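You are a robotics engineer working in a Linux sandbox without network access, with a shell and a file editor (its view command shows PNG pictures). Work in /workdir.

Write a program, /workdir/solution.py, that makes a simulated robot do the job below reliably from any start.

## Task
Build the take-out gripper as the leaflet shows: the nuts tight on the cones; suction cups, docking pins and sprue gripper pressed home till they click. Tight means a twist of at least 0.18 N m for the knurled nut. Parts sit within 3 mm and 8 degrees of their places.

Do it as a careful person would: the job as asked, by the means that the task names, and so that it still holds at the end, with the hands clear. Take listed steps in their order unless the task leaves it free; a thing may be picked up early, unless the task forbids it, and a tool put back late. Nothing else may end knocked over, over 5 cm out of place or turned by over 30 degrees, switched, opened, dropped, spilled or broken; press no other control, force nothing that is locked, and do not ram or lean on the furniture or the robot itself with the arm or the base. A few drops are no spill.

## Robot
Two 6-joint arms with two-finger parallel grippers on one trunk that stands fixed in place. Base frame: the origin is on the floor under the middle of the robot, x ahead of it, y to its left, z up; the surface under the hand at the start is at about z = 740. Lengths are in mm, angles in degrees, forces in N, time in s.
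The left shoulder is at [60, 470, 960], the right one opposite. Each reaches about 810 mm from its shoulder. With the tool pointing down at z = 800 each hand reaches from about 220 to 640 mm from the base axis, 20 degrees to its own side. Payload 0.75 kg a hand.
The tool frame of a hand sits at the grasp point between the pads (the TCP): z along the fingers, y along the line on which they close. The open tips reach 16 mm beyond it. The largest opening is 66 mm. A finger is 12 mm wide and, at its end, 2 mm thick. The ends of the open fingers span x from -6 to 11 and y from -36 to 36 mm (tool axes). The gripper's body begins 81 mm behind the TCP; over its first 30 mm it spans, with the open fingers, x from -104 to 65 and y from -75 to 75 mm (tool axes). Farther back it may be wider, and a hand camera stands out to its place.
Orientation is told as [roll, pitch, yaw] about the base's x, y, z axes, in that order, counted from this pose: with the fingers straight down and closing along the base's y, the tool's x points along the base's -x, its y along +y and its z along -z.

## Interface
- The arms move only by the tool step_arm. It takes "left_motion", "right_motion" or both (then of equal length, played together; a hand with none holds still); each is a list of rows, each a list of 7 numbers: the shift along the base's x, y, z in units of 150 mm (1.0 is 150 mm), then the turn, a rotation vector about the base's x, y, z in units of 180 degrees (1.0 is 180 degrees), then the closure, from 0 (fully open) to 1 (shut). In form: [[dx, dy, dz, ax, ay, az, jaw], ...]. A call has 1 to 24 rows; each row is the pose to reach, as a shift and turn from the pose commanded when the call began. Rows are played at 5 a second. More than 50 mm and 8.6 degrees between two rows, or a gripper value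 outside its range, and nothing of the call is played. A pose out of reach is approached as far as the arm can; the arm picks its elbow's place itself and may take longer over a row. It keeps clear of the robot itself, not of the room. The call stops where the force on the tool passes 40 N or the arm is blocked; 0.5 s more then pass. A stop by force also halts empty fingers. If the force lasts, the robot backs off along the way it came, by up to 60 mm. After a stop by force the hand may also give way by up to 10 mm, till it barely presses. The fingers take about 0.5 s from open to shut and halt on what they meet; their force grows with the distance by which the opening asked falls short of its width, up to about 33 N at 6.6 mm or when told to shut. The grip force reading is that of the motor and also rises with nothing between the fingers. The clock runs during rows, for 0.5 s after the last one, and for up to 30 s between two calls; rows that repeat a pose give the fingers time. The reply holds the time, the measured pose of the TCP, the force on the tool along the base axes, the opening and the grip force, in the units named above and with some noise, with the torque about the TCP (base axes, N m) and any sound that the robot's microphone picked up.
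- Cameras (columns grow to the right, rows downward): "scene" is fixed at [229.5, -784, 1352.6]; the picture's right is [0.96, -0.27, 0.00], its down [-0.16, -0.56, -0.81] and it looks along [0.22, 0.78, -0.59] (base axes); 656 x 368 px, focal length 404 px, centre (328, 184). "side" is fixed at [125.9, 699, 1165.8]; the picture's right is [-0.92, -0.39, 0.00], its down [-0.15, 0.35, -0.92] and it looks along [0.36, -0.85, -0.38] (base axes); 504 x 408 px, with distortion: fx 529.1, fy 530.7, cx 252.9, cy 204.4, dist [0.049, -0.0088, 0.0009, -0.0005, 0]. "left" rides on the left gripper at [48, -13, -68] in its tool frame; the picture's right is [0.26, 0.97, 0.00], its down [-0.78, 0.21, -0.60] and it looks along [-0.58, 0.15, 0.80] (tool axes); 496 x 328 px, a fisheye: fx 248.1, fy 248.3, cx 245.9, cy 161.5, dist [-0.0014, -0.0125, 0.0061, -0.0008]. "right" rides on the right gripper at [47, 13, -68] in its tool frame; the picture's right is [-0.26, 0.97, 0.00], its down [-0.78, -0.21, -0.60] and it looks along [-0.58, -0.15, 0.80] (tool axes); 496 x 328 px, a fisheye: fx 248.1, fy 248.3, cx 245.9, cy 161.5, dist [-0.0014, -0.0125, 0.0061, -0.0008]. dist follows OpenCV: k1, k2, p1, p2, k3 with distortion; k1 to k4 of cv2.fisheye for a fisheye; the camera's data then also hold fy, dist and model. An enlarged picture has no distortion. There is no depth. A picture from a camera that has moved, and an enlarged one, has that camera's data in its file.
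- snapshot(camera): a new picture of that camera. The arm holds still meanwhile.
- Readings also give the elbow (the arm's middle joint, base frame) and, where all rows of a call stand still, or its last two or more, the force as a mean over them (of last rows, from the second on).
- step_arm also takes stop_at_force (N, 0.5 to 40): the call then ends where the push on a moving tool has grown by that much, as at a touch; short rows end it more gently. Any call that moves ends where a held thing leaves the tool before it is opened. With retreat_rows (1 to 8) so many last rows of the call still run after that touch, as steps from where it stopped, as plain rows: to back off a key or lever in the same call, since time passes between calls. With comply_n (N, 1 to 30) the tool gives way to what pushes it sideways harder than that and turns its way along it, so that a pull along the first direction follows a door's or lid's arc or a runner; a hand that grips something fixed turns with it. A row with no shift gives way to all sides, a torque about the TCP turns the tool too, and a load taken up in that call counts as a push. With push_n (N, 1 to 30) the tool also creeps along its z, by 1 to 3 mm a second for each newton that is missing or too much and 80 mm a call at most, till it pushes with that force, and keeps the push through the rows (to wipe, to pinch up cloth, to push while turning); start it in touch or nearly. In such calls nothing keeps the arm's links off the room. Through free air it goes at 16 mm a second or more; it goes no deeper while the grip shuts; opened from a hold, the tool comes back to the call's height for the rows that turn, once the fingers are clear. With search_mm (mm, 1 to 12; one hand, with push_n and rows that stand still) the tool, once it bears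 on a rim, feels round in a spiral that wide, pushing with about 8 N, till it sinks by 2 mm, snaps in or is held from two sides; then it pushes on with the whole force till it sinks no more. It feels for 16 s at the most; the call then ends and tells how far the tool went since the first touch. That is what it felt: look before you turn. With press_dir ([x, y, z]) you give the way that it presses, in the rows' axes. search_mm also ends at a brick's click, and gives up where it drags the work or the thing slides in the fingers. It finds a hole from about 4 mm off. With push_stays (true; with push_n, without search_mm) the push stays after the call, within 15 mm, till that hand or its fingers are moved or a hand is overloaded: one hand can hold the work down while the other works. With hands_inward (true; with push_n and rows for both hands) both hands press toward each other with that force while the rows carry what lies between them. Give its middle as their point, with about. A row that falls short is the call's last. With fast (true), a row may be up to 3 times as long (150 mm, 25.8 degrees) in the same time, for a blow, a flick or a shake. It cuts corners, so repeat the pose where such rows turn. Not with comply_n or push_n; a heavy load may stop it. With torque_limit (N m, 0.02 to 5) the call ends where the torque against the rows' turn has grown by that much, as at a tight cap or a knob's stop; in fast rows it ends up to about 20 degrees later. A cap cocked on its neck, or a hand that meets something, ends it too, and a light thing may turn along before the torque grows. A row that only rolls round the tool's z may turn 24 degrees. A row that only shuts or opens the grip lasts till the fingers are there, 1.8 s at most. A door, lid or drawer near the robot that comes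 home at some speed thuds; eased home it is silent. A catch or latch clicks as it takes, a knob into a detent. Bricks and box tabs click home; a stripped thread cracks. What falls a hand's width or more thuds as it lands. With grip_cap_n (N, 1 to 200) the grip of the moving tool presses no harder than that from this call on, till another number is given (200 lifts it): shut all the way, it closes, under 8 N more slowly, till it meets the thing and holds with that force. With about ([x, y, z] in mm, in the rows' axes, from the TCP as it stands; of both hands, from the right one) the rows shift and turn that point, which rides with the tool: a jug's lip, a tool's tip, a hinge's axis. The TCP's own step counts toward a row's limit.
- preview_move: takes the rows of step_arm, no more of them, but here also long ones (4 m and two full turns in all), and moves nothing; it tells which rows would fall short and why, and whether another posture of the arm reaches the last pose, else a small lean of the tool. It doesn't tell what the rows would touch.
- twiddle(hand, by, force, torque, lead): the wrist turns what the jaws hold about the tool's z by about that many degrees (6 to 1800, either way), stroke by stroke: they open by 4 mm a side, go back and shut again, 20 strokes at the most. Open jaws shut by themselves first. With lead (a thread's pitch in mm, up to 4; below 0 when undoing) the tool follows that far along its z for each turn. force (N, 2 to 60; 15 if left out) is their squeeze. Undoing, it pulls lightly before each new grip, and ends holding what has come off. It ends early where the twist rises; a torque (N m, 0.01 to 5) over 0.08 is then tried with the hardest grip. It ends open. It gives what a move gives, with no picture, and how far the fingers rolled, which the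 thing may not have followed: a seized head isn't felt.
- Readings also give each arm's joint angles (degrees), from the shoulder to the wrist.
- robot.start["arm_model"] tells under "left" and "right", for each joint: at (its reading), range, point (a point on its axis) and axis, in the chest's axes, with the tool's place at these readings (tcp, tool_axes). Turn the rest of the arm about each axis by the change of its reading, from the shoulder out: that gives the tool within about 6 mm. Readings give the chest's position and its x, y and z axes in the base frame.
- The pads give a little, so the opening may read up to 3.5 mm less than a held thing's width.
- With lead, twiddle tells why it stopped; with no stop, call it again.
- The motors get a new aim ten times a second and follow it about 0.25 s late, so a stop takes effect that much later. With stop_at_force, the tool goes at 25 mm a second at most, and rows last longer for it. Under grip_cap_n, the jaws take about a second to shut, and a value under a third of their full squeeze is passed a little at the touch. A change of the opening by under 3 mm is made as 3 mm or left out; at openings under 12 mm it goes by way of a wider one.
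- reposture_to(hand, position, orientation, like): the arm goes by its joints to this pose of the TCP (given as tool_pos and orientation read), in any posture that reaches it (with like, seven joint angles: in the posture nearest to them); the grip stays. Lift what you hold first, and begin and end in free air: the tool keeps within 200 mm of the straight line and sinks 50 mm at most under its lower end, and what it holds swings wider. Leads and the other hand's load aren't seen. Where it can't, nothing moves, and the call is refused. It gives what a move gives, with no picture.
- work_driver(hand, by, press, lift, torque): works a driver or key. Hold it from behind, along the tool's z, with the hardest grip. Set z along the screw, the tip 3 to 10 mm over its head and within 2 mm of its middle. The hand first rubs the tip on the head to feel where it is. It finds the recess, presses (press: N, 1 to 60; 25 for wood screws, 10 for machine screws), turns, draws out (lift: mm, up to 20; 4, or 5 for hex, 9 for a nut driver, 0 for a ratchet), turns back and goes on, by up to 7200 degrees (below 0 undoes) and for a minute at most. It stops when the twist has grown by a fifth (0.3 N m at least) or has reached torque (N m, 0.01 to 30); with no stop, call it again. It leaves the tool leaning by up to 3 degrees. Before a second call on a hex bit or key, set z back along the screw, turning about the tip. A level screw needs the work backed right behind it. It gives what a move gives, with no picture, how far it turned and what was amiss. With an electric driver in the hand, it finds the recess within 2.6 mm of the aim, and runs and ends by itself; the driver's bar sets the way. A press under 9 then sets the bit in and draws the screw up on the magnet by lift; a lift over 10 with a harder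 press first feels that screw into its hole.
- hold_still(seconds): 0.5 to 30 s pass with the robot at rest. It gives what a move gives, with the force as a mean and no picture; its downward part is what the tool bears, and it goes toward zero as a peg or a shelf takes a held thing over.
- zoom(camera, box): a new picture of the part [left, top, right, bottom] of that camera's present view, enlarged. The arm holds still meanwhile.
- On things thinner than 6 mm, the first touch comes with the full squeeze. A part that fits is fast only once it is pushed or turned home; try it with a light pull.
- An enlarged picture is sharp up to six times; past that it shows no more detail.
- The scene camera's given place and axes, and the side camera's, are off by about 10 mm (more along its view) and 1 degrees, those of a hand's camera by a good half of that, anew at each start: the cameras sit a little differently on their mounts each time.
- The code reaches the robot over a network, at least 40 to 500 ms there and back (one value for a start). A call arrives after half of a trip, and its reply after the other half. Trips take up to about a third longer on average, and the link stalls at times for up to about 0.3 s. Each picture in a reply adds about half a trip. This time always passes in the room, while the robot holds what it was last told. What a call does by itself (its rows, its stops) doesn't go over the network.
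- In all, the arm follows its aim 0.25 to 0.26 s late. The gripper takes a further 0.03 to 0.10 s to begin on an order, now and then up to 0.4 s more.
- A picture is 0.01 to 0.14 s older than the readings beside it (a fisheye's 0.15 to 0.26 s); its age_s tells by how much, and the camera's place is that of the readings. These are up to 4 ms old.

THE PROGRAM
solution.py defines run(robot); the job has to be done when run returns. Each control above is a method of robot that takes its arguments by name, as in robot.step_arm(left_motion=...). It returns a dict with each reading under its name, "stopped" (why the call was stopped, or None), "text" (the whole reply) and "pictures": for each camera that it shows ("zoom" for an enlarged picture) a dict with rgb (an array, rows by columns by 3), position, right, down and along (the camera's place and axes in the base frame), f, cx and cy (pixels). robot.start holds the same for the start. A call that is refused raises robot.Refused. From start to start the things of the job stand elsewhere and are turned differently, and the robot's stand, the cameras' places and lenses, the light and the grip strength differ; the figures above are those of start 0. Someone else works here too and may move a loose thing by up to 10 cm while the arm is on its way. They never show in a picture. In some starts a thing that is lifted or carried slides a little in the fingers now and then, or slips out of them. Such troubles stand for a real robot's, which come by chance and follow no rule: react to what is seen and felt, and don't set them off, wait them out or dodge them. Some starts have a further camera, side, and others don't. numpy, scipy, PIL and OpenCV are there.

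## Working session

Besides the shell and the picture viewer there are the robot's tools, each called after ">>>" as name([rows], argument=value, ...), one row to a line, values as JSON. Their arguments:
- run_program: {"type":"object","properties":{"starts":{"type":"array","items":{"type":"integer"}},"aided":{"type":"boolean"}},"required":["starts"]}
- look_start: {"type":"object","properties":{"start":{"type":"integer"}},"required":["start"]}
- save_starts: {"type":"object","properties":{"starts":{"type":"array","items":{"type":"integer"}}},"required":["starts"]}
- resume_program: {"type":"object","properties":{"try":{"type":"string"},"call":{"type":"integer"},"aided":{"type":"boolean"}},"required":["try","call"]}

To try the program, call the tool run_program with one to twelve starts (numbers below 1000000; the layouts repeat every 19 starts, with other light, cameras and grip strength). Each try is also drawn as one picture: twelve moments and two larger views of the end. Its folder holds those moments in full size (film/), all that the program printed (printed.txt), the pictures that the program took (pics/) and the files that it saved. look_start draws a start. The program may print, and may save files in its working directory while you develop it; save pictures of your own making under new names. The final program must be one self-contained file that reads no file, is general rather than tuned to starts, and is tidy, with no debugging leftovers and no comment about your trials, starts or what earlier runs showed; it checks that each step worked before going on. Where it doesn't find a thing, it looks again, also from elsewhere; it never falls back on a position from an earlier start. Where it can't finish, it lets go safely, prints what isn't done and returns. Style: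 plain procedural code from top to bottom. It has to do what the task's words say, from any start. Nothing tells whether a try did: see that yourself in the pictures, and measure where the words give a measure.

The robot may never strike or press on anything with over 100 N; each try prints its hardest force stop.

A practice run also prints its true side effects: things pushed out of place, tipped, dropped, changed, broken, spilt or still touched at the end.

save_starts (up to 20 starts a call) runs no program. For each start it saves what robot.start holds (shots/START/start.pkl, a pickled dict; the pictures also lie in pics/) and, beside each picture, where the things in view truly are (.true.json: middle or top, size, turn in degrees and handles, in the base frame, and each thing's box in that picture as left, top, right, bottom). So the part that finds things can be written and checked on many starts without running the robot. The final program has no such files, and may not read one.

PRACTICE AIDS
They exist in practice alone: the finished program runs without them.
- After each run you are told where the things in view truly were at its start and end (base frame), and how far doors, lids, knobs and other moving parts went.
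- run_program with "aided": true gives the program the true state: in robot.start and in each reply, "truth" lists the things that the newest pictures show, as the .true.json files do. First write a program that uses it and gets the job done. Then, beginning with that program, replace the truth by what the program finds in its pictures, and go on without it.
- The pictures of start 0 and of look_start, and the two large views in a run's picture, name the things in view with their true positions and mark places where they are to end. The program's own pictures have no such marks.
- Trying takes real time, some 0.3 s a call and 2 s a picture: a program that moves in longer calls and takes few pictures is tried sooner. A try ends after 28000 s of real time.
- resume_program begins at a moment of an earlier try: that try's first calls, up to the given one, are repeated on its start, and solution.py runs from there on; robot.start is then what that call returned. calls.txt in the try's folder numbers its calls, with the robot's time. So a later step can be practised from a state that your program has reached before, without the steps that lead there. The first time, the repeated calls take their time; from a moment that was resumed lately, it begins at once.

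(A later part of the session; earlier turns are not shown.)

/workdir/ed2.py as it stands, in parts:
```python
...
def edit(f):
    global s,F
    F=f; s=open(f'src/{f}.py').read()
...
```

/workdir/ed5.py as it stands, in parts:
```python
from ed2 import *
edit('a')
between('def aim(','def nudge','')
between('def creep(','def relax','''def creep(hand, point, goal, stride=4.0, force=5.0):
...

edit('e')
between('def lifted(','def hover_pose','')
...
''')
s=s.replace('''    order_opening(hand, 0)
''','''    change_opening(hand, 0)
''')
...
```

```bash
cd /workdir && python3 - <<'EOF'
t=open('ed5.py').read()
i=t.index("edit('e')")
t='from ed2 import *\nimport ed2\n'+t[i:].replace("s=s.replace(","ed2.s=ed2.s.replace(")
open('ed5b.py','w').write(t)
EOF
cp -r src old/src_v4 && python3 ed5b.py && cat src/a.py src/c.py
```

```text
"""Builds the take-out gripper: cones, knurled nuts, sprue gripper, suction cups, docking pins.

Lengths are in mm and angles in radians.  Poses are true poses in the base frame: the arms'
readings are corrected by a model that is fitted to pictures of the base plate as the work goes on.
"""
from types import SimpleNamespace

import cv2
import numpy as np
from scipy.optimize import linear_sum_assignment
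from scipy.spatial.transform import Rotation

rad = np.radians
UP = np.array([0.0, 0.0, 1.0])
HANDS = ("left", "right")

# The arms.
SHOULDER = {"left": np.array([60.0, 470.0, 960.0]), "right": np.array([60.0, -470.0, 960.0])}
UPPER_ARM, FOREARM, HAND_LENGTH, ELBOW_BEND = 305.94, 300.0, 199.7, np.arctan2(60, 300)
REACH, UTMOST_REACH = 593.0, 599.0
JOINT_LOW = rad([-170, -95, 15, -150, 12, -168])
JOINT_HIGH = rad([170, 70, 170, 150, 118, 168])
PLAY = rad([0.25, 0.70, 0.48, 0.25, 0.22, 0.35])      # how far friction lets each joint trail its command
DEAD_BAND = rad([0.025, 0.025, 0.03, 0.08, 0.06, 0.15])
STIFFNESS = np.array([90.0, 260.0, 230.0, 25.0, 80.0, 10.0])      # N m per radian
WRIST = np.array([0, 0, 0, 1, 1, 0])      # the joints that swing the tool
FULL_OPENING = 66.0

# Spread of the error model: joint offsets, sag, camera mount (shift, turn), shoulder shift.
ARM_SPREAD = np.r_[[rad(2.5)] * 6, [rad(0.1)] * 2, [6.0] * 3, [rad(0.7)] * 3, [3.0] * 3]

W = SimpleNamespace()       # all that is known about the robot and the work


class Trouble(Exception):
    """A step did not work."""


# ---------------------------------------------------------------- geometry

def unit(v):
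    return v / np.maximum(np.linalg.norm(v, axis=-1, keepdims=True), 1e-9)


def norm(v):
    return float(np.linalg.norm(v))


def turn(vector):
    return cv2.Rodrigues(np.asarray(vector, float))[0]


def turn_vector(R):
    return Rotation.from_matrix(R).as_rotvec()


def about_z(a):
    c, s = np.cos(a), np.sin(a)
    return np.array([[c, -s, 0], [s, c, 0], [0, 0, 1.0]])


def about_y(a):
    c, s = np.cos(a), np.sin(a)
    return np.array([[c, 0, s], [0, 1.0, 0], [-s, 0, c]])


def wrap(a, period=2 * np.pi):
    return (a + period / 2) % period - period / 2


def bearing(hand, p):
    """Compass direction of a point as seen from a shoulder."""
    return np.arctan2(p[1] - SHOULDER[hand][1], p[0] - SHOULDER[hand][0])


def attitude(heading, tilt, flip=0):
    """Tool axes with the fingers leaning by tilt toward heading and closing along a level line."""
    return about_z(heading) @ about_y(np.pi - tilt) @ about_z(np.pi * flip)


# ---------------------------------------------------------------- kinematics

def chain(hand, q):
    """Tool pose, and the axis and a point of every joint."""
    R1 = about_z(q[0])
    R3 = R1 @ about_y(q[1] + q[2])
    R4 = R3 @ about_z(q[3])
    R = R4 @ about_y(q[4]) @ about_z(q[5])
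    shoulder = SHOULDER[hand]
    elbow = shoulder + UPPER_ARM * (R1 @ about_y(q[1] + ELBOW_BEND))[:, 2]
    wrist = elbow + FOREARM * R3[:, 2]
    axes = np.array([UP, R1[:, 1], R1[:, 1], R3[:, 2], R4[:, 1], R[:, 2]])
    return wrist + HAND_LENGTH * R[:, 2], R, axes, np.array([shoulder, shoulder, elbow, wrist, wrist, wrist])


def forward(hand, q):
    return chain(hand, q)[:2]


def stretch(hand, p, R):
    """The distance from shoulder to wrist.  This and what follows take single poses or stacks of them."""
    return np.linalg.norm(p - HAND_LENGTH * R[..., 2] - SHOULDER[hand], axis=-1)


def inverse(hand, p, R):
    x, y, z = (p - HAND_LENGTH * R[..., 2] - SHOULDER[hand]).T
    d = np.minimum(stretch(hand, p, R), UPPER_ARM + FOREARM - 1e-3)
    heading, slope = np.arctan2(y, x), np.arctan2(np.hypot(x, y), z)
    spare = UPPER_ARM ** 2 - FOREARM ** 2
    upper = slope - np.arccos(np.clip((d * d + spare) / (2 * UPPER_ARM * d), -1, 1))
    lower = slope + np.arccos(np.clip((d * d - spare) / (2 * FOREARM * d), -1, 1))
    c, s, cl, sl = np.cos(heading), np.sin(heading), np.cos(lower), np.sin(lower)
    M = np.einsum("ij...,...jk->ik...", [[c * cl, s * cl, -sl], [-s, c, 0 * c], [c * sl, s * sl, cl]], R)
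    return np.array([heading, upper - ELBOW_BEND, lower - upper + ELBOW_BEND, np.arctan2(M[1, 2], M[0, 2]),
                     np.arccos(np.clip(M[2, 2], -1, 1)), np.arctan2(M[2, 1], -M[2, 0])]).T


def weight_torques(q):
    """Rough torque of the arm's own weight on shoulder and elbow, N m."""
    q = q.T
    upper, lower = q[1] + ELBOW_BEND, q[1] + q[2]
    hand = np.sin(lower) * np.cos(q[4]) + np.cos(lower) * np.sin(q[4]) * np.cos(q[3])
    elbow = 4.3 * np.sin(lower) + 0.9 * hand
    return np.array([6.9 * np.sin(upper) + elbow, elbow]).T


def joint_errors(hand, q):
    model = W.arm[hand].model
    error = model[:6] + 0 * q
    error[..., 1:3] += model[6:8] * weight_torques(q)
    return error


def joints_for(hand, p, R):
    """The readings at which the tool truly has this pose."""
    q = inverse(hand, p - W.arm[hand].model[14:17], R)
    return q - joint_errors(hand, q)


def reachable(hand, p, R, reach=REACH):
    q = joints_for(hand, p, R)
    return (stretch(hand, p - W.arm[hand].model[14:17], R) < reach) & ((q > JOINT_LOW) & (q < JOINT_HIGH)).all(-1)


def true_pose(hand, q=None):
    q = W.arm[hand].q if q is None else q
    p, R = forward(hand, q + joint_errors(hand, q))
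    return p + W.arm[hand].model[14:17], R


def true_camera(hand, q):
    arm = W.arm[hand]
    p, R = true_pose(hand, q)
    return p + R @ (arm.mount_p + arm.model[8:11]), R @ turn(arm.model[11:14]) @ arm.mount_R


# ---------------------------------------------------------------- moving

def read_pose(reply, hand):
    R = Rotation.from_euler("xyz", reply[hand + "_orientation"], degrees=True).as_matrix()
    return np.array(reply[hand + "_tool_pos"], float), R @ np.diag([-1.0, 1.0, -1.0])


def note_reply(reply):
    W.reply = reply
    for hand in HANDS:
        arm = W.arm[hand]
        arm.q = inverse(hand, *read_pose(reply, hand))
        arm.gap = reply[hand + "_finger_gap"]
        if arm.held:
            p, R = true_pose(hand)
            arm.held.foot, arm.held.R = p + R @ arm.grip.foot, R @ arm.grip.R
    W.clicked = W.clicked or any(line.startswith("heard") and "snap" in line for line in reply.get("text", "").split("\n"))


def rows_along(hand, commands, fast):
    """Poses along a line of joint commands, close enough together to be rows."""
    poses = []
    for q0, q1 in zip(commands, commands[1:]):
        for n in range(1, 200):
            part = [forward(hand, q0 + (q1 - q0) * k / n) for k in range(n + 1)]
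            if all(norm(a[0] - b[0]) < 46 and np.trace(a[1] @ b[1].T) > 1 + 2 * np.cos(rad(24 if fast else 8.3))
                   for a, b in zip(part, part[1:])):
                break
        poses += part[1:]
    return poses


def play_poses(hand, poses, origin, **options):
    arm = W.arm[hand]
    rows = [[float(x) for x in (*((p - origin[0]) / 150), *(turn_vector(R @ origin[1].T) / np.pi), arm.jaw)]
            for p, R in poses]
    note_reply(W.robot.step_arm(**{hand + "_motion": rows}, **{name: value for name, value in options.items() if value}))
    return W.reply


def learn_friction(arm, before, way):
    """Each joint rests at its command less a bias and, against the way it came, its play; track both."""
    swept = np.abs(arm.q - before)
    arm.doubt[:, 0, 0] += (0.015 * swept[:3].sum() + rad(0.03)) ** 2
    arm.doubt[:, 1, 1] += rad(0.015) ** 2
    lag = arm.command - arm.q
    for j in range(6):
        h = np.array([1.0, way[j]])
        surprise = lag[j] - h @ arm.friction[j]
        if way[j] and (swept[j] > rad(0.1) or surprise * way[j] > rad(0.15)):
            noise = rad(0.2 if swept[j] > rad(4) else 0.09) ** 2
            gain = arm.doubt[j] @ h / (h @ arm.doubt[j] @ h + noise)
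            arm.friction[j] += gain * surprise
            arm.doubt[j] -= np.outer(gain, h @ arm.doubt[j])
    arm.friction[:, 1] = np.clip(arm.friction[:, 1], 0.4 * PLAY, 2 * PLAY)


def resync(arm):
    """After a stop the commanded pose is the measured one."""
    arm.command, arm.push = arm.q.copy(), 0.0
    arm.doubt[:, 0, 0] += rad(0.45) ** 2


def give_under_push(hand, q):
    """How far the joints give for each newton with which the tool pushes straight down."""
    p, _, axes, pivots = chain(hand, q)
    return -np.cross(axes, p - pivots)[:, 2] / 1000 / STIFFNESS


def play_commands(hand, commands, rest, **options):
    """Send the joints' commands along a line, and hold the last for so many rows more."""
    arm = W.arm[hand]
    poses = rows_along(hand, [arm.command] + commands, options.get("fast"))
    poses += poses[-1:] * rest
    origin = forward(hand, arm.command)
    for first in range(0, len(poses), 24):
        reply = play_poses(hand, poses[first:first + 24], origin, **options)
        if reply["stopped"] or "out of reach" in reply["text"]:
            resync(arm)
            raise Trouble(f"the {hand} hand was stopped: {reply['stopped'] or 'out of reach'}")
        origin = poses[first:first + 24][-1]
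    arm.command = commands[-1]


def drive(hand, path, rest=0, free=True, push=0.0, **options):
    """Take the joints' readings along a path, leading each joint by its friction and by a downward push."""
    arm = W.arm[hand]
    before, q, way, commands = arm.q, arm.q, np.zeros(6), []
    plain = arm.command - arm.push * give_under_push(hand, arm.q)
    for target, force in zip(path, np.linspace(arm.push, push, len(path) + 1)[1:]):
        moving = np.abs(target - q) > DEAD_BAND
        way, q = np.where(moving, np.sign(target - q), way), np.where(moving, target, q)
        plain = np.where(moving, q + arm.friction[:, 0] + way * arm.friction[:, 1], plain)
        commands.append(plain + force * give_under_push(hand, q))
    play_commands(hand, commands, rest, **options)
    arm.push = push
    DRIVES.append((W.robot.n, hand, before, np.array(commands), path[-1], arm.q, way, free, push, arm.friction.copy(), rest, bool(arm.held)))  #D
    if free:
        learn_friction(arm, before, way)


def straight(hand, p, R, step=25.0):
    """Joint readings along the straight line from where the tool is to a pose."""
    p0, R0 = true_pose(hand)
    swing = turn_vector(R @ R0.T)
    n = int(max(norm(p - p0) / step, norm(swing) / rad(6))) + 1
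    return [joints_for(hand, p0 + (p - p0) * k / n, turn(swing * k / n) @ R0) for k in range(1, n + 1)]


def glide(hand, p, R, step=25.0, **options):
    drive(hand, straight(hand, p, R, step), **options)


def settle(hand, p, R, tolerance=0.5, tries=4):
    """Correct the tool's pose till it is within the tolerance."""
    for _ in range(tries):
        here, axes = true_pose(hand)
        if norm(here - p) < tolerance and norm(turn_vector(axes @ R.T)) < rad(0.8):
            break
        drive(hand, [joints_for(hand, p, R)], rest=1)


def tool_point(hand, point):
    p, R = true_pose(hand)
    return p + R @ point


def levers(hand, point):
    """How a point of the tool moves with each joint."""
    q = W.arm[hand].q
    p, R, axes, pivots = chain(hand, q + joint_errors(hand, q))
    return np.cross(axes, p + R @ point - pivots).T


def fine_step(hand, point, shift):
    """Turns of shoulder and wrist that shift a point of the tool; friction holds the other joints still."""
    J = levers(hand, point) * (0, 1, 0, 1, 1, 0)
    return np.linalg.solve(J.T @ J + 100 * np.eye(6), J.T @ shift)


def nudge(hand, point, shift, push=0.0):
    """Shift a point of the tool a little, and add to its downward push; the shoulder never turns back."""
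    arm, step = W.arm[hand], fine_step(hand, point, shift)
    step[1] = max(step[1], 0.0)
    play_commands(hand, [arm.command + step + push * give_under_push(hand, arm.q)], 2 if push else 1)


def creep(hand, point, goal, stride=4.0, force=5.0):
    """Lower a point of the tool to a goal step by step; False if something holds it up with about this force."""
    behind = 0.0
    for _ in range(25):
        miss = goal - tool_point(hand, point)
        if miss[2] > -0.7:
            break
        drop = min(-miss[2] + 0.3, stride)
        nudge(hand, point, np.r_[0.7 * miss[:2], -drop])
        sunk = goal[2] - miss[2] - tool_point(hand, point)[2]
        log('      creep', miss, '%.1f' % sunk, np.degrees(W.arm[hand].command - W.arm[hand].q) * 10)  #D
        behind = 0.0 if sunk > 0.6 * drop else behind + drop - sunk
        if behind * 1000 * STIFFNESS[1] / levers(hand, point)[2, 1] ** 2 > force:
            return False
    return True


def steer(hand, point, goal, tolerance):
    """Turn the wrist till a point of the tool is over a goal; it sticks and jumps, so this may take a few tries."""
    for _ in range(6):
        miss = goal - tool_point(hand, point)
        log('      steer', miss)  #D
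        if norm(miss[:2]) < tolerance or miss[2] > -1.0:
            return
        nudge(hand, point, miss * (0.8, 0.8, 0))


def stir(hand, point, goal, radius, drop):
    """Swing a point of the tool once round a small circle about a goal while its command sinks."""
    miss = goal - tool_point(hand, point)
    centre = W.arm[hand].command + fine_step(hand, point, np.r_[0.7 * miss[:2], -drop])
    ring = [centre + WRIST * fine_step(hand, point, shift) for shift in circle(0 * UP, radius, 8)[0]]
    play_commands(hand, ring + ring[:1] + [centre], 1)


def relax(hand):
    """Command the joints to where they are, so that the tool presses on nothing."""
    arm = W.arm[hand]
    arm.push = 0.0
    play_commands(hand, [arm.q + arm.friction[:, 0]], 1)


def order_opening(hand, opening):
    """The fingers go to this opening during the next move."""
    W.arm[hand].jaw = float(np.clip(1 - opening / FULL_OPENING, 0, 1))


def set_opening(hand, opening):
    order_opening(hand, opening)
    pose = forward(hand, W.arm[hand].command)
    if play_poses(hand, [pose] * 3, pose)["stopped"]:
        resync(W.arm[hand])


def take_over(hand):
    """Make the pose that the arm is commanded to hold equal to the one that it reports."""
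    arm = W.arm[hand]
    p, R = forward(hand, arm.q)
    angles = Rotation.from_matrix(R @ np.diag([-1.0, 1.0, -1.0])).as_euler("xyz", degrees=True)
    arm.command = arm.q.copy()
    note_reply(W.robot.reposture_to(hand=hand, position=p.tolist(), orientation=angles.tolist(),
                                    like=W.reply[hand + "_joint angles"]))


def begin(robot):
    W.robot, W.arm, W.sightings, W.parts, W.places, W.clicked = robot, {}, [], [], list_places(), False
    W.last_seen = {}
    W.plate, W.leaflet = np.array([455.0, 0.0, PLATE_Z, 0.0]), np.array([800.0, 0.0, 0.0])
    for hand in HANDS:
        p, R = read_pose(robot.start, hand)
        picture = robot.start["pictures"][hand]
        W.arm[hand] = SimpleNamespace(model=np.zeros(len(ARM_SPREAD)), command=inverse(hand, p, R), push=0.0, jaw=0.0,
                                      held=None, grip=None, friction=np.column_stack([0 * PLAY, PLAY]),
                                      doubt=np.array([np.diag([rad(0.5), 0.25 * play]) ** 2 for play in PLAY]),
                                      mount_p=R.T @ (picture["position"] - p), mount_R=R.T @ picture_axes(picture))
    note_reply(robot.start)
    for hand in HANDS:
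        take_over(hand)
# ---------------------------------------------------------------- room for the hand

# Radius and height of the cylinder that encloses each kind of part.
BULK = {"cone": (17.9, 22.0), "nut": (13.3, 14.0), "cup": (14.3, 26.0), "sprue": (11.0, 81.0), "pin": (8.0, 83.0)}
RACK_OFFSET, RACK_HALF = np.array([-135.0, -140.0, -40.0]), np.array([22.0, 82.0, 10.0])
LEAFLET_HALF_WIDTH, LEAFLET_DEPTH, LEAFLET_HEIGHT, LEAFLET_LEAN, LEAFLET_LIP = 210.0, 193.0, 265.0, rad(27), 7.0
DECK_CENTRE, DECK_HALF = np.array([-30.0, 0.0, 670.0]), np.array([212.0, 620.0, 205.0])
FINGERTIP = np.array([2.6, 0.0, 16.0])


def box_points(low, high, pitch):
    axes = [np.linspace(a, b, int((b - a) / pitch) + 2) for a, b in zip(low, high)]
    points = np.stack(np.meshgrid(*axes), -1).reshape(-1, 3)
    return points[((points == low) | (points == high)).any(1)]


def finger_points():
    """Points on one finger, with y counted outward from its pad."""
    points = []
    for s in (0, 3, 7, 12, 17, 23, 30, 37, 45, 53, 61, 69, 78, 88):
        half = 5.5 + 0.326 * min(s, 69)
        for y in (0.08 * s, min(2 + 0.44 * s, 27)):
            points += [FINGERTIP + (x, y, -s) for x in np.linspace(-half, half, int(half / 4.5) + 2)]
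    return np.array(points)


FINGER = finger_points()
FINGER_ENDS = 2 * int((FINGER[:, 2] > FINGERTIP[2] - 20).sum())
HAND_BODY = np.vstack([box_points((-20, -77, -112), (20, 77, -81), 16),
                       box_points((-40, -35, -200), (40, 35, -112), 25),
                       [(x, y, z) for y in (-22, -11, 0, 11, 22) for x, z in
                        ((61, -71), (71, -81), (49, -78), (35, -83), (65, -110), (-102, -94), (-83, -104),
                         (-64, -112), (-111, -117), (-45, -112), (-100, -140))]])


def hand_points(opening):
    """Points on the hand, those on the ends of the fingers first."""
    finger = FINGER + [0, opening / 2, 0]
    return np.vstack([np.stack([finger, finger * [1, -1, 1]], 1).reshape(-1, 3), HAND_BODY])


def part_points(kind, foot, R):
    radius, height = BULK[kind]
    return np.vstack([circle(foot + z * R[:, 2], radius, 10, R)[0] for z in (0, height / 2, height)])


def box_distance(points, centre, R, half):
    local = np.tensordot(R.T, points - centre, (1, -1))
    d = [np.abs(x) - size for x, size in zip(local, half)]
    return np.sqrt(sum(np.maximum(x, 0) ** 2 for x in d)) + np.minimum(np.max(d, 0), 0)


def plate_distance(points):
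    return box_distance(points, on_plate(np.array([0, 0, -25.0])), about_z(W.plate[3]), np.r_[PLATE_HALF, 25.0])


def leaflet_distance(points):
    x, y, z = np.moveaxis((points - [*W.leaflet[:2], TABLE_Z]) @ about_z(W.leaflet[2]), -1, 0)
    in_front = z * np.sin(LEAFLET_LEAN) - x * np.cos(LEAFLET_LEAN)
    return np.max([in_front, np.abs(y) - LEAFLET_HALF_WIDTH, x - LEAFLET_DEPTH, z - LEAFLET_HEIGHT], 0) - 3


def posts(skip=()):
    """Upright cylinders on the table and the plate: x, y, radius, top."""
    found = [(*on_plate(stud)[:2], 5.0, W.plate[2] + STUD_HEIGHT) for stud in STUDS]
    found += [(*shoulder[:2], 95.0, 1020.0) for shoulder in SHOULDER.values()]
    for part in W.parts:
        if not any(part is other for other in skip):
            radius, height = BULK[part.kind]
            found.append((*part.foot[:2], radius, part.foot[2] + height))
    return np.array(found)


def clearance(points, skip=(), ends=0):
    """The least distance from each set of points to anything; the first few may come close to what is below."""
    table = points[..., 2] - TABLE_Z
    plate = plate_distance(points)
    table[..., :ends] += 30
    plate[..., :ends] += 30 * (points[..., :ends, 2].min(-1, keepdims=True, initial=1e4) > W.plate[2] - 4)
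    d = np.min([table, plate, box_distance(points, on_plate(RACK_OFFSET), about_z(W.plate[3]), RACK_HALF),
                box_distance(points, DECK_CENTRE, LEVEL, DECK_HALF), leaflet_distance(points)], 0).min(-1)
    low, high = points.reshape(-1, 3).min(0), points.reshape(-1, 3).max(0)
    for x, y, radius, top in posts(skip):
        if low[2] - 30 < top and (np.abs((low + high)[:2] / 2 - (x, y)) < (high - low)[:2] / 2 + radius + 30).all():
            side, above = np.hypot(points[..., 0] - x, points[..., 1] - y) - radius, points[..., 2] - top
            gap = np.hypot(np.maximum(side, 0), np.maximum(above, 0)) + np.minimum(np.maximum(side, above), 0)
            d = np.minimum(d, gap.min(-1))
    return d


def placed(points, p, R):
    """Points of the tool in the base frame, for a pose or a stack of poses."""
    return p[..., None, :] + points @ np.swapaxes(R, -1, -2)


def moving_points(hand):
    """The hand as it is now, with what it holds."""
    arm = W.arm[hand]
    points = hand_points(arm.gap)
    if arm.held:
        points = np.vstack([points, part_points(arm.held.kind, arm.grip.foot, arm.grip.R)])
    return points


def within_reach(hand, p, R, margin=2.0):
    """The position drawn toward the shoulder as far as the arm needs."""
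    w = p - HAND_LENGTH * R[:, 2] - SHOULDER[hand] - W.arm[hand].model[14:17]
    room = np.sqrt(max((REACH - margin) ** 2 - w[2] ** 2, 1.0))
    return p - np.r_[unit(w[:2]), 0] * max(0.0, np.hypot(w[0], w[1]) - room)


def travel(hand, p, R, rest=1):
    """Go from one free pose to another, over whatever stands between, and slowly where there is little room."""
    arm = W.arm[hand]
    points, (p0, R0), best = moving_points(hand), true_pose(hand), None
    for height in (0, 860, 900, 940, 990, 1050):
        stops = [joints_for(hand, within_reach(hand, np.r_[a[:2], height], axes), axes)
                 for a, axes in ((p0, R0), (p, R)) if a[2] < height - 5]
        stops = [arm.q] + stops + [joints_for(hand, p, R)]
        path = np.vstack([arm.q] + [np.linspace(a, b, int(np.abs(b - a).max() / rad(2.5)) + 2)[1:]
                                    for a, b in zip(stops, stops[1:])])
        shapes = placed(points, *map(np.array, zip(*(true_pose(hand, q) for q in path))))
        gone = np.r_[0, np.cumsum(np.linalg.norm(np.diff(shapes[:, ::7], axis=0), axis=2).max(1))]
        room, from_ends = clearance(shapes, [arm.held]), np.array([gone, gone[-1] - gone])
        spare = (room - np.minimum((room[[0, -1], None] - 2 + 0.15 * from_ends).min(0), 25.0)).min()
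        if best is None or spare > best[0]:
            best = spare, path, gone, np.minimum(room - 3, 10 + 0.4 * from_ends.min(0))
        if spare >= 0:
            break
    spare, path, gone, pace = best
    if spare < -1: log('   TRAVEL spare', spare, room[[0, -1]])  #D
    pace = np.clip(pace, 7, 22 if arm.held else 44)
    rows = np.r_[0, np.cumsum(np.diff(gone) / np.minimum(pace[1:], pace[:-1]))]
    times = np.linspace(0, rows[-1], int(rows[-1]) + 2)[1:]
    drive(hand, np.column_stack([np.interp(times, rows, joint) for joint in path.T]), rest=rest)


def lifted(hand, p, R, height):
    return within_reach(hand, p + height * UP, R), R


def rise(hand, height):
    p, R = true_pose(hand)
    glide(hand, *lifted(hand, p, R, height), step=10, rest=2)


def change_opening(hand, opening):
    """Open or shut the empty fingers, higher up if they would meet something."""
    arm = W.arm[hand]
    if abs(arm.gap - opening) < 2:
        return order_opening(hand, opening)
    fingers = np.array([hand_points(gap)[:2 * len(FINGER)] for gap in np.linspace(arm.gap, opening, 5)])
    for _ in range(3):
        room = clearance(placed(fingers, *true_pose(hand)))
        if room.min() < min(room[0], 10) - 1:
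            rise(hand, 25)
    set_opening(hand, opening)


def park(hand):
    p = np.array([300.0, np.sign(SHOULDER[hand][1]) * 500, 960.0])
    if norm(true_pose(hand)[0] - p) > 40:
        travel(hand, p, attitude(bearing(hand, p), rad(10)), rest=0)


def use(hand):
    """Get the other arm out of the way."""
    park(HANDS[1 - HANDS.index(hand)])
```

```bash
cd /workdir && cat src/b.py src/b2.py
```

```text
# ---------------------------------------------------------------- pictures

WIDE = (70.0, 0.0, 420.0, 250.0)

# The base plate, measured from the middle of its top face.
TABLE_Z, PLATE_Z = 740.0, 790.0
PLATE_HALF = np.array([67.5, 120.0])
STUDS = [np.array([x, y, 0.0]) for x in (42.0, -42.0) for y in (43.5, -43.5)]
STUD_HEIGHT, TIP_FOOT, TIP_RADIUS = 56.25, 42.0, 3.45
HOLES, HOLE_RADIUS = [np.array([0.0, y, 0.0]) for y in (-100.0, 0.0, 100.0)], 5.25
PLATE_SPREAD = np.array([100.0, 100.0, 2.0, rad(4)])


def picture_axes(picture):
    U, _, V = np.linalg.svd(np.column_stack([picture["right"], picture["down"], picture["along"]]))
    return U @ V


def ramp(x, low, high):
    return np.clip((x - low) / (high - low), 0, 1).astype(np.float32)


def table_colour(rgb):
    x = rgb[::4, ::4].reshape(-1, 3) + 1.0
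    u, v = np.log(x[:, 0] / x[:, 1]), np.log(x[:, 1] / x[:, 2])
    brown = (u > 0.12) & (u < 0.55) & (v > 0.12) & (v < 0.55) & (x[:, 0] > 50)
    return np.median(x[brown], 0) if brown.sum() > 150 else np.array([160.0, 120.0, 88.0])


def make_view(hand, picture):
    """A picture with its camera's pose and, for each material, how much every pixel looks like it."""
    arm = W.arm[hand]
    R = picture_axes(picture) @ arm.mount_R.T
    q = inverse(hand, picture["position"] - R @ arm.mount_p, R)
    rgb = picture["rgb"].astype(np.float32)
    table = table_colour(rgb)
    soft = cv2.GaussianBlur(rgb, (0, 0), 0.8) + 6
    u = np.log(soft[..., 0] / soft[..., 1]) - np.log(table[0] / table[1])
    v = np.log(soft[..., 1] / soft[..., 2]) - np.log(table[1] / table[2])
    light = soft.mean(2) / table.mean()
    looks = {"plate": ramp(u + v, 0, -0.55) * ramp(light, 0.35, 0.75) * ramp(u + v, -1.15, -0.9),
             "gold": ramp(v, -0.15, 0.45) * ramp(u, 0.35, 0.15) * ramp(u, -0.4, -0.25),
             "white": ramp(u + v, -0.05, -0.4) * ramp(light, 0.4, 0.75) * ramp(u + v, -1.0, -0.75),
             "red": ramp(u, 0.1, 0.6) * ramp(v, 0.35, 0.15),
             "blue": ramp(u, -0.3, -0.75) * ramp(v, -0.35, -0.6),
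             "green": ramp(u, -0.3, -0.75) * ramp(v, -0.25, -0.05),
             "table": ramp(np.hypot(u, v), 0.3, 0.18),
             "any": np.full(u.shape, 0.6, np.float32)}
    black = (light < 0.45) & (np.abs(u + 0.22) < 0.25) & (np.abs(v + 0.25) < 0.25)
    fingers = cv2.morphologyEx(black.astype(np.uint8), cv2.MORPH_OPEN, np.ones((13, 13)))
    p, R = true_camera(hand, q)
    return SimpleNamespace(hand=hand, q=q, p=p, R=R, f=picture["f"], rgb=rgb, looks=looks, light=light, hidden=None,
                           centre=np.array([picture["cx"], picture["cy"]]) - 0.5, picture=picture,
                           free=cv2.dilate(fingers, np.ones((7, 7))) == 0)


def look(hand):
    return make_view(hand, W.robot.zoom(camera=hand, box=list(WIDE))["pictures"]["zoom"])


def project(view, X):
    d = (X - view.p) @ view.R
    return d[..., :2] / np.maximum(d[..., 2:], 1.0) * view.f + view.centre, d[..., 2]


def in_picture(view, uv, depth, border=3):
    height, width = view.light.shape
    return (depth > 20) & (uv > border).all(-1) & (uv < [width - 1 - border, height - 1 - border]).all(-1)


def sample(image, uv):
    uv = uv.astype(np.float32)
    return cv2.remap(image, uv[..., 0], uv[..., 1], cv2.INTER_LINEAR, borderMode=cv2.BORDER_REPLICATE)


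def step_down(F):
    return (F[:, 2:-14] + F[:, 4:-12] + F[:, 6:-10] - F[:, 10:-6] - F[:, 12:-4] - F[:, 14:-2]) / 3


def find_edges(view, uv, normal, material, reach, fringe):
    """How far along its normal the edge of the material lies from each point, and how clear it is.

    A shiny part mirrors its surroundings in a fringe of so many pixels; there any sharp edge counts.
    """
    t = np.arange(-reach - 4 - fringe, reach + 4.01, 0.5)
    points = uv[:, None] + normal[:, None] * t[None, :, None]
    F = np.zeros(points.shape[:2], np.float32)
    for name in set(material):
        F[material == name] = sample(view.looks[name], points[material == name])
    drop, t = step_down(F), t[8:-8]
    if fringe:
        colour = np.log(sample(view.rgb, points) + 12)
        sharp = np.linalg.norm(colour[:, 5:-11] + colour[:, 7:-9] - colour[:, 9:-7] - colour[:, 11:-5], axis=2)
        behind = np.max([np.roll(F, k, 1) for k in range(2 * fringe + 1)], 0)[:, 6:-10]
        drop = 0.4 * np.maximum(drop, 0) + 0.6 * np.tanh(sharp / 0.5) * behind * (1 - 0.6 * F[:, 14:-2])
        drop, t = drop[:, 2 * fringe:], t[2 * fringe:]
    best = np.argmax(drop * (1 - 0.4 * (t / reach) ** 2), 1)
    near = np.arange(-3, 3.01, 0.5)
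    C = sample(view.rgb, uv[:, None] + normal[:, None] * (t[best][:, None] + near)[..., None])
    contrast = unit(C[:, :3].mean(1) - C[:, -3:].mean(1))
    weight = np.maximum(-np.einsum("ntc,nc->nt", np.diff(C, axis=1), contrast), 0) ** 2 + 1e-6
    return t[best] + (weight * (near[1:] - 0.25)).sum(1) / weight.sum(1), drop[np.arange(len(uv)), best]


def measure_edges(view, X, tangent, outward, material, reach, fringe=0):
    """Compare the edges of a model with the picture; the Jacobian is that of a shift of each point."""
    uv, depth = project(view, X)
    seen = in_picture(view, uv, depth)
    seen[seen] = view.free[uv[seen, 1].astype(int), uv[seen, 0].astype(int)]
    if seen.sum() < 8:
        return None
    X, uv, depth = X[seen], uv[seen], depth[seen]
    normal = unit(project(view, X + 0.1 * tangent[seen])[0] - uv)[:, ::-1] * [1, -1]
    normal *= np.sign(((project(view, X + 0.1 * outward[seen])[0] - uv) * normal).sum(1))[:, None]
    offset, strength = find_edges(view, uv, normal, material[seen], reach, fringe)
    J = np.column_stack([normal, -((uv - view.centre) * normal).sum(1) / view.f]) * (view.f / depth)[:, None]
    return SimpleNamespace(X=X, uv=uv, offset=offset, strength=strength, J=J @ view.R.T)


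def robust_step(edges, J, reach, prior, so_far):
    """One step of a fit to edges, of which some may be false."""
    step, spread = np.zeros(J.shape[1]), max(0.6, reach / 4)
    for k in range(8):
        miss = (edges.offset - J @ step) / (spread * (3 if k < 2 else 1))
        weight = ramp(edges.strength, 0.08, 0.28) / (1 + miss ** 2) ** 2 / spread ** 2
        edges.information = J.T @ (J * weight[:, None])
        step = np.linalg.solve(edges.information + prior, J.T @ (weight * edges.offset) - prior @ so_far)
    edges.good = (np.abs(edges.offset - J @ step) < 1.2) & (edges.strength > 0.15)
    return step


def circle(centre, radius, n, R=np.eye(3)):
    a = np.arange(n) * 2 * np.pi / n
    outward = np.outer(np.cos(a), R[:, 0]) + np.outer(np.sin(a), R[:, 1])
    return centre + radius * outward, np.cross(R[:, 2], outward), outward


def frustum_outline(eye, foot, R, z0, r0, z1, r1, n=24):
    """Points, tangents and outward directions along the outline of a frustum."""
    axis, slope, pieces = R[:, 2], (r0 - r1) / (z1 - z0), []
    for z, r, sign in ((z0, r0, -1), (z1, r1, 1)):
        X, tangent, outward = circle(foot + z * axis, r, n, R)
        face_seen = (eye - X) @ axis * sign > 0
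        rim = face_seen != (((eye - X) * (outward + slope * axis)).sum(1) > 0)
        pieces.append((X[rim], tangent[rim], np.where(face_seen[rim, None], outward[rim], sign * axis)))
    e = (eye - foot - z0 * axis) @ R
    cosine = (r0 - slope * e[2]) / max(np.hypot(e[0], e[1]), 1e-6)
    if abs(cosine) < 0.97:
        m = max(1, int((z1 - z0) / 1.5))
        for sign in (1, -1):
            a = np.arctan2(e[1], e[0]) + sign * np.arccos(cosine)
            outward = R @ [np.cos(a), np.sin(a), 0]
            low, high = foot + z0 * axis + r0 * outward, foot + z1 * axis + r1 * outward
            pieces.append((low + np.outer((np.arange(m) + 0.5) / m, high - low),
                           np.tile(unit(high - low), (m, 1)), np.tile(outward, (m, 1))))
    return [np.vstack(x) for x in zip(*pieces)]


# ---------------------------------------------------------------- the plate, and the arms' errors

def on_plate(point):
    return W.plate[:3] + about_z(W.plate[3]) @ point


def plate_edges(eye):
    """The plate's rim, its holes and the brass tips of its studs."""
    R, pieces = about_z(W.plate[3]), []
    corners = [on_plate(np.r_[PLATE_HALF * s, 0]) for s in ((1, 1), (-1, 1), (-1, -1), (1, -1))]
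    for a, b in zip(corners, corners[1:] + corners[:1]):
        m, along = int(norm(b - a) / 4), unit(b - a)
        pieces.append((a + np.outer((np.arange(m) + 0.5) / m, b - a), np.tile(along, (m, 1)),
                       np.tile(np.cross(along, UP), (m, 1)), ["plate"] * m))
    for hole in HOLES:
        X, tangent, outward = circle(on_plate(hole), HOLE_RADIUS, 16)
        pieces.append((X, tangent, -outward, ["plate"] * 16))
    for stud in STUDS:
        foot, top = on_plate(stud), STUD_HEIGHT - 2
        X, tangent, outward = frustum_outline(eye, foot, R, TIP_FOOT + 1, TIP_RADIUS, top, TIP_RADIUS)
        keep = np.abs(tangent[:, 2]) > 0.5
        pieces.append((X[keep], tangent[keep], outward[keep], ["gold"] * keep.sum()))
        X, tangent, outward = frustum_outline(eye, foot, R, top, TIP_RADIUS, STUD_HEIGHT, TIP_RADIUS - 1.2, 16)
        keep = ((eye - X) * (X - foot))[:, :2].sum(1) < 0
        pieces.append((X[keep], tangent[keep], outward[keep], ["gold"] * keep.sum()))
    return [np.concatenate(x) for x in zip(*pieces)]


def fit_camera(view, reaches, shift, swing):
    """The view with its camera moved so that the plate falls on its picture."""
    fitted, x = SimpleNamespace(**vars(view)), np.zeros(6)
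    prior = np.diag([shift ** -2] * 3 + [swing ** -2] * 3)
    for reach in reaches:
        edges = measure_edges(fitted, *plate_edges(fitted.p), reach)
        if edges is None:
            return None
        x += robust_step(edges, -np.column_stack([edges.J, np.cross(edges.X - fitted.p, edges.J)]), reach, prior, x)
        fitted.p, fitted.R = view.p + x[:3], turn(x[3:]) @ view.R
    fitted.edges = edges
    return fitted


def search_plate(view, span):
    """Look for the plate's shape in a top view of the picture, then fit the camera to it."""
    def grid(half_x, half_y):
        return np.meshgrid(np.arange(-half_x, half_x + 1, 2.5), np.arange(-half_y, half_y + 1, 2.5), indexing="ij")

    gx, gy = grid(100 + span, 150 + span)
    uv, depth = project(view, W.plate[:3] + np.stack([gx, gy, 0 * gx], -1))
    top = sample((view.looks["plate"] * 2 - 1) * view.free, uv) * in_picture(view, uv, depth)
    tx, ty = grid(100, 150)
    guesses = []
    for yaw in rad([-8, -4, 0, 4, 8]):
        for scale in (0.9, 1.0, 1.1):
            local = np.stack([tx, ty, 0 * tx], -1) @ about_z(yaw + W.plate[3]) / scale
            outside = (np.abs(local[..., :2]) - PLATE_HALF).max(-1)
            shape = np.select([outside < -18, outside < 0, outside < 18], [0.3, 1.0, -1.0]) / scale ** 2
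            score = cv2.matchTemplate(top.astype(np.float32), shape.astype(np.float32), cv2.TM_CCORR)
            i, j = np.unravel_index(score.argmax(), score.shape)
            guesses.append((score[i, j], i * 2.5 - span, j * 2.5 - span, yaw, scale))
    fits = []
    for _, dx, dy, yaw, scale in sorted(guesses, reverse=True)[:4]:
        moved = SimpleNamespace(**vars(view))
        moved.p = W.plate[:3] + about_z(-yaw) @ (view.p - W.plate[:3] - [dx, dy, 0]) / scale
        moved.R = about_z(-yaw) @ view.R
        fits.append(fit_camera(moved, (20, 14, 9, 6, 4, 3, 2), 30.0, rad(6)))
    return max(filter(None, fits), key=lambda fit: fit.edges.good.sum(), default=None)


def fit_models():
    """Fit both arms' error models and the plate's place to all sightings of the plate."""
    n = len(ARM_SPREAD)
    spread = np.r_[ARM_SPREAD, ARM_SPREAD, PLATE_SPREAD]
    for sweep in range(4):
        x = np.r_[W.arm["left"].model, W.arm["right"].model, W.plate]
        H = np.diag(spread ** -2)
        g = H @ (np.r_[np.zeros(2 * n), W.plate[:2], PLATE_Z, 0] - x)
        for seen in W.sightings:
            p, R = true_camera(seen.hand, seen.q)
            _, tool, axes, points = chain(seen.hand, seen.q + joint_errors(seen.hand, seen.q))
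            joints = np.vstack([np.cross(axes, p - points).T, axes.T])
            zero, first = np.zeros((3, 3)), HANDS.index(seen.hand) * n
            J = np.zeros((6, 2 * n + 4))
            J[:, first:first + n] = np.hstack([joints, joints[:, 1:3] * weight_torques(seen.q),
                                               np.block([[tool, zero, np.eye(3)], [zero, tool, zero]])])
            J[:3, -4:-1] = -np.eye(3)
            J[:, -1] = -np.r_[np.cross(UP, p - W.plate[:3]), UP]
            seen.miss = np.r_[on_plate(seen.p) - p, turn_vector(about_z(W.plate[3]) @ seen.R @ R.T)]
            weight = seen.weight / (1 + seen.miss @ seen.weight @ seen.miss / 25) ** (0.5 if sweep else 0)
            H, g = H + J.T @ weight @ J, g + J.T @ weight @ seen.miss
        x += np.linalg.solve(H, g)
        W.arm["left"].model, W.arm["right"].model, W.plate = x[:n], x[n:2 * n], x[2 * n:]
    W.covariance = np.linalg.inv(H)


def sight_plate(view, span=0):
    """Use the plate in a picture to improve the error model; gives the camera as fitted, or None."""
    clear = without(view, raised_parts(view))
    fitted = search_plate(clear, span) if span else fit_camera(clear, (7, 5, 3, 2), 4.0, rad(1.5))
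    if fitted is None or fitted.edges.good.sum() < max(60, 0.4 * len(fitted.edges.good)):
        log('   no plate', fitted and (fitted.edges.good.sum(), len(fitted.edges.good)))  #D
        return None
    own = np.linalg.inv(fitted.edges.information + 1e-6 * np.eye(6)) * 4
    back = about_z(-W.plate[3])
    seen = SimpleNamespace(hand=view.hand, q=view.q, p=back @ (fitted.p - W.plate[:3]), R=back @ fitted.R,
                           weight=np.linalg.inv(own + np.diag([0.3 ** 2] * 3 + [rad(0.08) ** 2] * 3)))
    W.sightings.append(seen)
    fit_models()
    view.p, view.R = true_camera(view.hand, view.q)
    log('   plate', fitted.edges.good.sum(), len(fitted.edges.good), seen.miss[:3], np.degrees(seen.miss[3:]))  #D
    return seen

# ---------------------------------------------------------------- the parts in pictures

# Outlines as (height, radius) from the foot up.
SHAPES = {"cone": [(0, 17.95), (12, 17.95), (22, 13.05)],
          "nut": [(0, 13), (14, 13)],
          "cup": [(0, 8.9), (13, 8.9), (13.01, 12.9), (17.5, 7.4), (26, 14.2)],
          "sprue": [(12, 10.92), (58, 10.92)],
          "pin": [(13, 7.96), (73, 7.96), (83, 3.96)]}
MATERIAL = {"cone": "white", "nut": "red", "cup": "blue", "sprue": "green", "pin": "gold"}
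INNER_RIMS = {"cone": (5.45, 13.0)}
TABLE_AROUND = {"cone": 0.7, "nut": 0.7, "cup": 0.55, "sprue": 0.5, "pin": 0.0}
JAW_CENTRES, JAW_HALF = np.array([[0, 5.5, 69.0], [0, -5.5, 69.0]]), np.array([3.8, 2.2, 11.0])
LEVEL = np.eye(3)
FIXED = 1e-4
RACK_FLOOR = 745.0


def middle_of(kind):
    return np.array([0, 0, (SHAPES[kind][0][0] + SHAPES[kind][-1][0]) / 2])


def part_outline(kind, eye, foot, R):
    shape = SHAPES[kind]
    pieces = [frustum_outline(eye, foot, R, *a, *b, 48) for a, b in zip(shape, shape[1:]) if b[0] - a[0] > 0.1]
    X, tangent, outward = [np.vstack(x) for x in zip(*pieces)]
    beside = (X + 0.4 * outward - foot) @ R
    ray = beside[:, None] + unit((X - eye) @ R)[:, None] * np.arange(-40, 40.1, 0.7)[None, :, None]
    radius = np.interp(ray[..., 2], *zip(*shape), left=0, right=0)
    clear = (np.hypot(ray[..., 0], ray[..., 1]) >= radius).all(1)
    pieces = [(X[clear], tangent[clear], outward[clear], [MATERIAL[kind]] * clear.sum())]
    top = foot + shape[-1][0] * R[:, 2]
    if norm(eye - top) < 130 and unit(eye - top) @ R[:, 2] > 0.3:
        pieces += [(*circle(top, radius, 24, R), ["any"] * 24) for radius in INNER_RIMS.get(kind, ())]
    return [np.concatenate(x) for x in zip(*pieces)]


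def fit_part(view, kind, foot, R, frame, spread, reach, pinch=1.0):
    """Fit a part's pose to its outline; spread tells how far it may shift and turn along the frame's axes.

    A soft part is squeezed along the frame's y to the share of its width that pinch gives.
    """
    squeeze = frame @ np.diag([1.0, pinch, 1.0]) @ frame.T
    x, prior = np.zeros(6), np.diag(np.asarray(spread, float) ** -2)
    middle = middle_of(kind)
    fit = SimpleNamespace(kind=kind, foot=foot, R=R)
    scale = view.f / norm(foot + R @ middle - view.p)
    for reach in np.geomspace(max(reach * scale, 4), 2.5, 6):
        X, tangent, outward, material = part_outline(kind, np.linalg.solve(squeeze, view.p - fit.foot), 0 * UP, fit.R)
        edges = measure_edges(view, fit.foot + X @ squeeze, tangent @ squeeze, outward, material, reach, int(3 * scale) + 1)
        if edges is None:
            return None
        lever = edges.X - fit.foot - fit.R @ middle
        x += robust_step(edges, np.hstack([edges.J @ frame, np.cross(lever, edges.J) @ frame]), reach, prior, x)
        fit.R = turn(frame @ x[3:]) @ R
        fit.foot = foot + R @ middle + frame @ x[:3] - fit.R @ middle
    fit.edges, fit.share, fit.scale = edges, edges.good.sum() / len(X), scale
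    return fit


def paint_hull(view, mask, points):
    uv, depth = project(view, points)
    if depth.min() > 5:
        cv2.fillConvexPoly(mask, cv2.convexHull((uv * 8).round().clip(-1e5, 1e5).astype(np.int32)), 1, shift=3)


def silhouette(view, kind, foot, R):
    mask = np.zeros(view.light.shape, np.uint8)
    rings = [circle(foot + z * R[:, 2], r, 16, R)[0] for z, r in SHAPES[kind]]
    for a, b in zip(rings, rings[1:]):
        paint_hull(view, mask, np.vstack([a, b]))
    return mask


def without(view, mask):
    return SimpleNamespace(**dict(vars(view), free=view.free & ~mask))


def raised_parts(view):
    """The pixels of the parts that are mounted or in a hand."""
    mask = np.zeros(view.light.shape, np.uint8)
    for part in W.parts:
        if not is_loose(part):
            mask |= silhouette(view, part.kind, part.foot, part.R)
    return cv2.dilate(mask, np.ones((7, 7))) > 0


def behind_plate(view):
    """The pixels in which the plate, or something raised, hides the table."""
    if view.hidden is None:
        mask = np.zeros(view.light.shape, np.uint8)
        for x in np.linspace(-1, 1, 5)[:-1]:
            for y in np.linspace(-1, 1, 7)[:-1]:
                paint_hull(view, mask, np.array([on_plate(np.r_[(PLATE_HALF + 1.5) * (x + dx, y + dy), z])
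                                                 for dx in (0, 1 / 2) for dy in (0, 1 / 3) for z in (0, -13)]))
        for stud in STUDS:
            paint_hull(view, mask, np.vstack([circle(on_plate(stud + z * UP), 6.5, 8)[0] for z in (0, STUD_HEIGHT)]))
        view.hidden = (mask > 0) | raised_parts(view)
    return view.hidden


def likeness(view, kind, foot, R):
    """The share of a part that could be seen, how much of that has its colour, and the same for a rim round it."""
    mask = silhouette(view, kind, foot, R)
    width = 2 * int(2.5 * view.f / norm(foot - view.p)) + 5
    rim = (cv2.dilate(mask, np.ones((width, width))) > cv2.dilate(mask, np.ones((3, 3)))) & view.free
    inside = (mask > 0) & view.free
    uv, depth = project(view, part_points(kind, foot, R))
    if inside.sum() < 15 or rim.sum() < 15:
        return SimpleNamespace(seen=0.0, inside=0.0, rim=0.0, table=0.0, bare=0.0)
    colour, table = view.looks[MATERIAL[kind]], view.looks["table"]
    return SimpleNamespace(seen=inside.sum() / mask.sum() * in_picture(view, uv, depth).mean(),
                           inside=colour[inside].mean(), rim=colour[rim].mean(),
                           table=table[rim].mean(), bare=table[inside].mean())


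def table_view(view, kind):
    """The view without the pixels in which a loose part of this kind can't be made out."""
    return without(view, raised_parts(view) if kind == "sprue" else behind_plate(view))


def blobs(view, kind, floor):
    """Where a part's middle would be, at its height over the floor, for each patch of its colour."""
    mask = ((view.looks[MATERIAL[kind]] > 0.5) & view.free).astype(np.uint8)
    count, _, stats, centres = cv2.connectedComponentsWithStats(cv2.morphologyEx(mask, cv2.MORPH_OPEN, np.ones((3, 3))))
    for area, centre in zip(stats[1:, cv2.CC_STAT_AREA], centres[1:]):
        ray = view.R @ np.r_[(centre - view.centre) / view.f, 1.0]
        if ray[2] < -0.4 * norm(ray):
            depth = (floor + middle_of(kind)[2] - view.p[2]) / ray[2]
            point = view.p + depth * ray
            if 100 < area * (depth / view.f) ** 2 / norm(ray) < 2600 and 180 < point[0] < 800 and abs(point[1]) < 620:
                yield point


def standing_part(view, kind, foot, reach):
    """The fit of a part that stands upright near this point, if there is one."""
    best = None
    for _ in range(3):
        fit = fit_part(view, kind, foot, LEVEL, LEVEL, [reach, reach, 0.3, FIXED, FIXED, FIXED], reach)
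        if fit is None:
            break
        fit.like = likeness(view, kind, fit.foot, LEVEL)
        fit.quality = fit.share * fit.like.inside * min(fit.scale, 2.0)
        best = fit if best is None or fit.quality > best.quality else best
        if norm(fit.foot - foot) < reach / 3:
            break
        foot = np.r_[fit.foot[:2], foot[2]]
    if best and best.share > 0.3 and best.like.seen > 0.45 and best.like.inside > 0.5 and best.like.rim < 0.3:
        return best
    return None


def is_loose(part):
    return part.place is None and not any(W.arm[hand].held is part for hand in HANDS)


def loose_parts(kind):
    return [part for part in W.parts if part.kind == kind and is_loose(part)]


def forget(part):
    W.parts[:] = [other for other in W.parts if other is not part]
    W.last_seen[part.kind] = np.r_[part.foot[:2], TABLE_Z]


def missing(kind):
    """How many parts of a kind are not accounted for."""
    return sum(place.kind == kind for place in W.places) - sum(part.kind == kind for part in W.parts)


def notice(view):
    """Bring the list of loose parts up to date with a picture."""
    for kind in SHAPES:
        if not loose_parts(kind) and missing(kind) <= 0:
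            continue
        open_view, floor = table_view(view, kind), RACK_FLOOR if kind == "pin" else TABLE_Z
        for part in loose_parts(kind):
            like = likeness(open_view, kind, part.foot, part.R)
            if like.seen > 0.7 and like.inside < 0.1 and like.bare > 0.75:
                forget(part)
        for point in blobs(open_view, kind, floor):
            fit = standing_part(open_view, kind, np.r_[point[:2], floor], 12)
            if fit is None or fit.like.table < TABLE_AROUND[kind] or leaflet_distance(fit.foot) < 5:
                continue
            fit.foot[2] = floor
            known = [part for part in loose_parts(kind) if norm(part.foot - fit.foot) < (35 if kind == "sprue" else 25)]
            if not known:
                W.parts.append(SimpleNamespace(kind=kind, foot=fit.foot, R=LEVEL, place=None, quality=fit.quality,
                                               setbacks=0, tight=False))
            elif fit.quality > min(known[0].quality, 0.7):
                known[0].foot, known[0].quality = fit.foot, fit.quality


def jaw_edges(eye):
    """Points on those edges of the sprue gripper's jaws that can be seen from a point, and their directions."""
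    points, tangents = [], []
    for centre in JAW_CENTRES:
        for axis, count in enumerate((6, 4, 10)):
            for signs in ((1, 1), (1, -1), (-1, 1), (-1, -1)):
                corner = np.insert(signs, axis, 0)
                if corner[2] >= 0 and ((eye - centre) * corner > JAW_HALF * np.abs(corner)).any():
                    points.append(centre + JAW_HALF * (corner + np.outer(np.linspace(-0.8, 0.8, count), LEVEL[axis])))
                    tangents += [LEVEL[axis]] * count
    points = np.vstack(points)
    rays = points[:, None] + unit(eye - points)[:, None] * np.arange(1, 30, 1.5)[:, None]
    seen = np.min([box_distance(rays, centre, LEVEL, JAW_HALF).min(1) for centre in JAW_CENTRES], 0) > -0.2
    return points[seen], np.array(tangents)[seen]


def jaw_turn(view, foot, R):
    """By how much the sprue gripper is turned from these axes, and whether that was plain to see."""
    colour = cv2.GaussianBlur(np.log(view.rgb + 15), (0, 0), 0.8)
    scale = view.f / norm(foot + BULK["sprue"][1] * R[:, 2] - view.p)

    def rate(angle, middle, half, pitch):
        line, axes = np.arange(-half, half + pitch / 2, pitch), R @ about_z(angle)
        shifts = middle + np.stack(np.meshgrid(line, line), -1).reshape(-1, 2)
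        points, tangents = jaw_edges((view.p - foot) @ axes)
        uv, depth = project(view, foot + points @ axes.T)
        along = project(view, foot + (points + tangents) @ axes.T)[0] - uv
        length = np.linalg.norm(along, axis=1) * np.where(tangents[:, 2], 2.0, 1.2) * in_picture(view, uv, depth)
        normal, uv = unit(along)[:, ::-1] * [1, -1], uv + shifts[:, None]
        step = np.linalg.norm(sample(colour, uv + normal) - sample(colour, uv - normal), axis=-1)
        scores = np.tanh(step / 0.6) @ length / np.sqrt(150 * scale * length.sum() + 1)
        return scores.max(), angle, tuple(shifts[scores.argmax()])

    coarse = sorted((rate(angle, 0, round(2.5 * scale), 1.0) for angle in rad(np.arange(-90, 90, 4))), reverse=True)
    score, angle, _ = max(rate(angle + more, shift, 1.5, 0.5)
                          for _, angle, shift in coarse[:3] for more in rad(np.arange(-3, 3.1, 0.5)))
    return angle, score > max(entry[0] for entry in coarse if abs(wrap(entry[1] - angle, np.pi)) > rad(14)) + 0.055


def find_leaflet(views):
    """Place the leaflet's front edge on the border of the bare table behind the plate."""
    def ground(xs, ys):
        gx, gy = np.meshgrid(np.arange(*xs, 3.0), np.arange(*ys, 3.0), indexing="ij")
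        return np.stack([gx, gy, 0 * gx], -1)

    area = ground((40, 380), (-420, 420)) + [*W.plate[:2], TABLE_Z]
    bare = np.full(area.shape[:2], -2.0, np.float32)
    for view in views:
        uv, depth = project(view, area)
        seen = in_picture(view, uv, depth) & (sample((view.free & ~behind_plate(view)).astype(np.float32), uv) > 0.9)
        bare[seen] = np.maximum(bare, 2 * sample(cv2.blur(view.looks["table"], (5, 5)), uv) - 1)[seen]
    bare[bare < -1] = 0
    patch, guesses = ground((-75, 120), (-270, 270)), []
    for yaw in rad(np.arange(-14, 14.1, 1)):
        x, y, _ = np.moveaxis(patch @ about_z(yaw), -1, 0)
        outside = np.maximum(-x, np.abs(y) - LEAFLET_HALF_WIDTH)
        shape = np.sign(outside) * (np.abs(outside) < 24) * (x < 70)
        score = cv2.matchTemplate(bare, shape.astype(np.float32), cv2.TM_CCORR)
        i, j = np.unravel_index(score.argmax(), score.shape)
        guesses.append((score[i, j], *(area[i, j] - patch[0, 0])[:2], yaw))
    W.leaflet = np.array(max(guesses)[1:]) - [LEAFLET_LIP, 0, 0]
```

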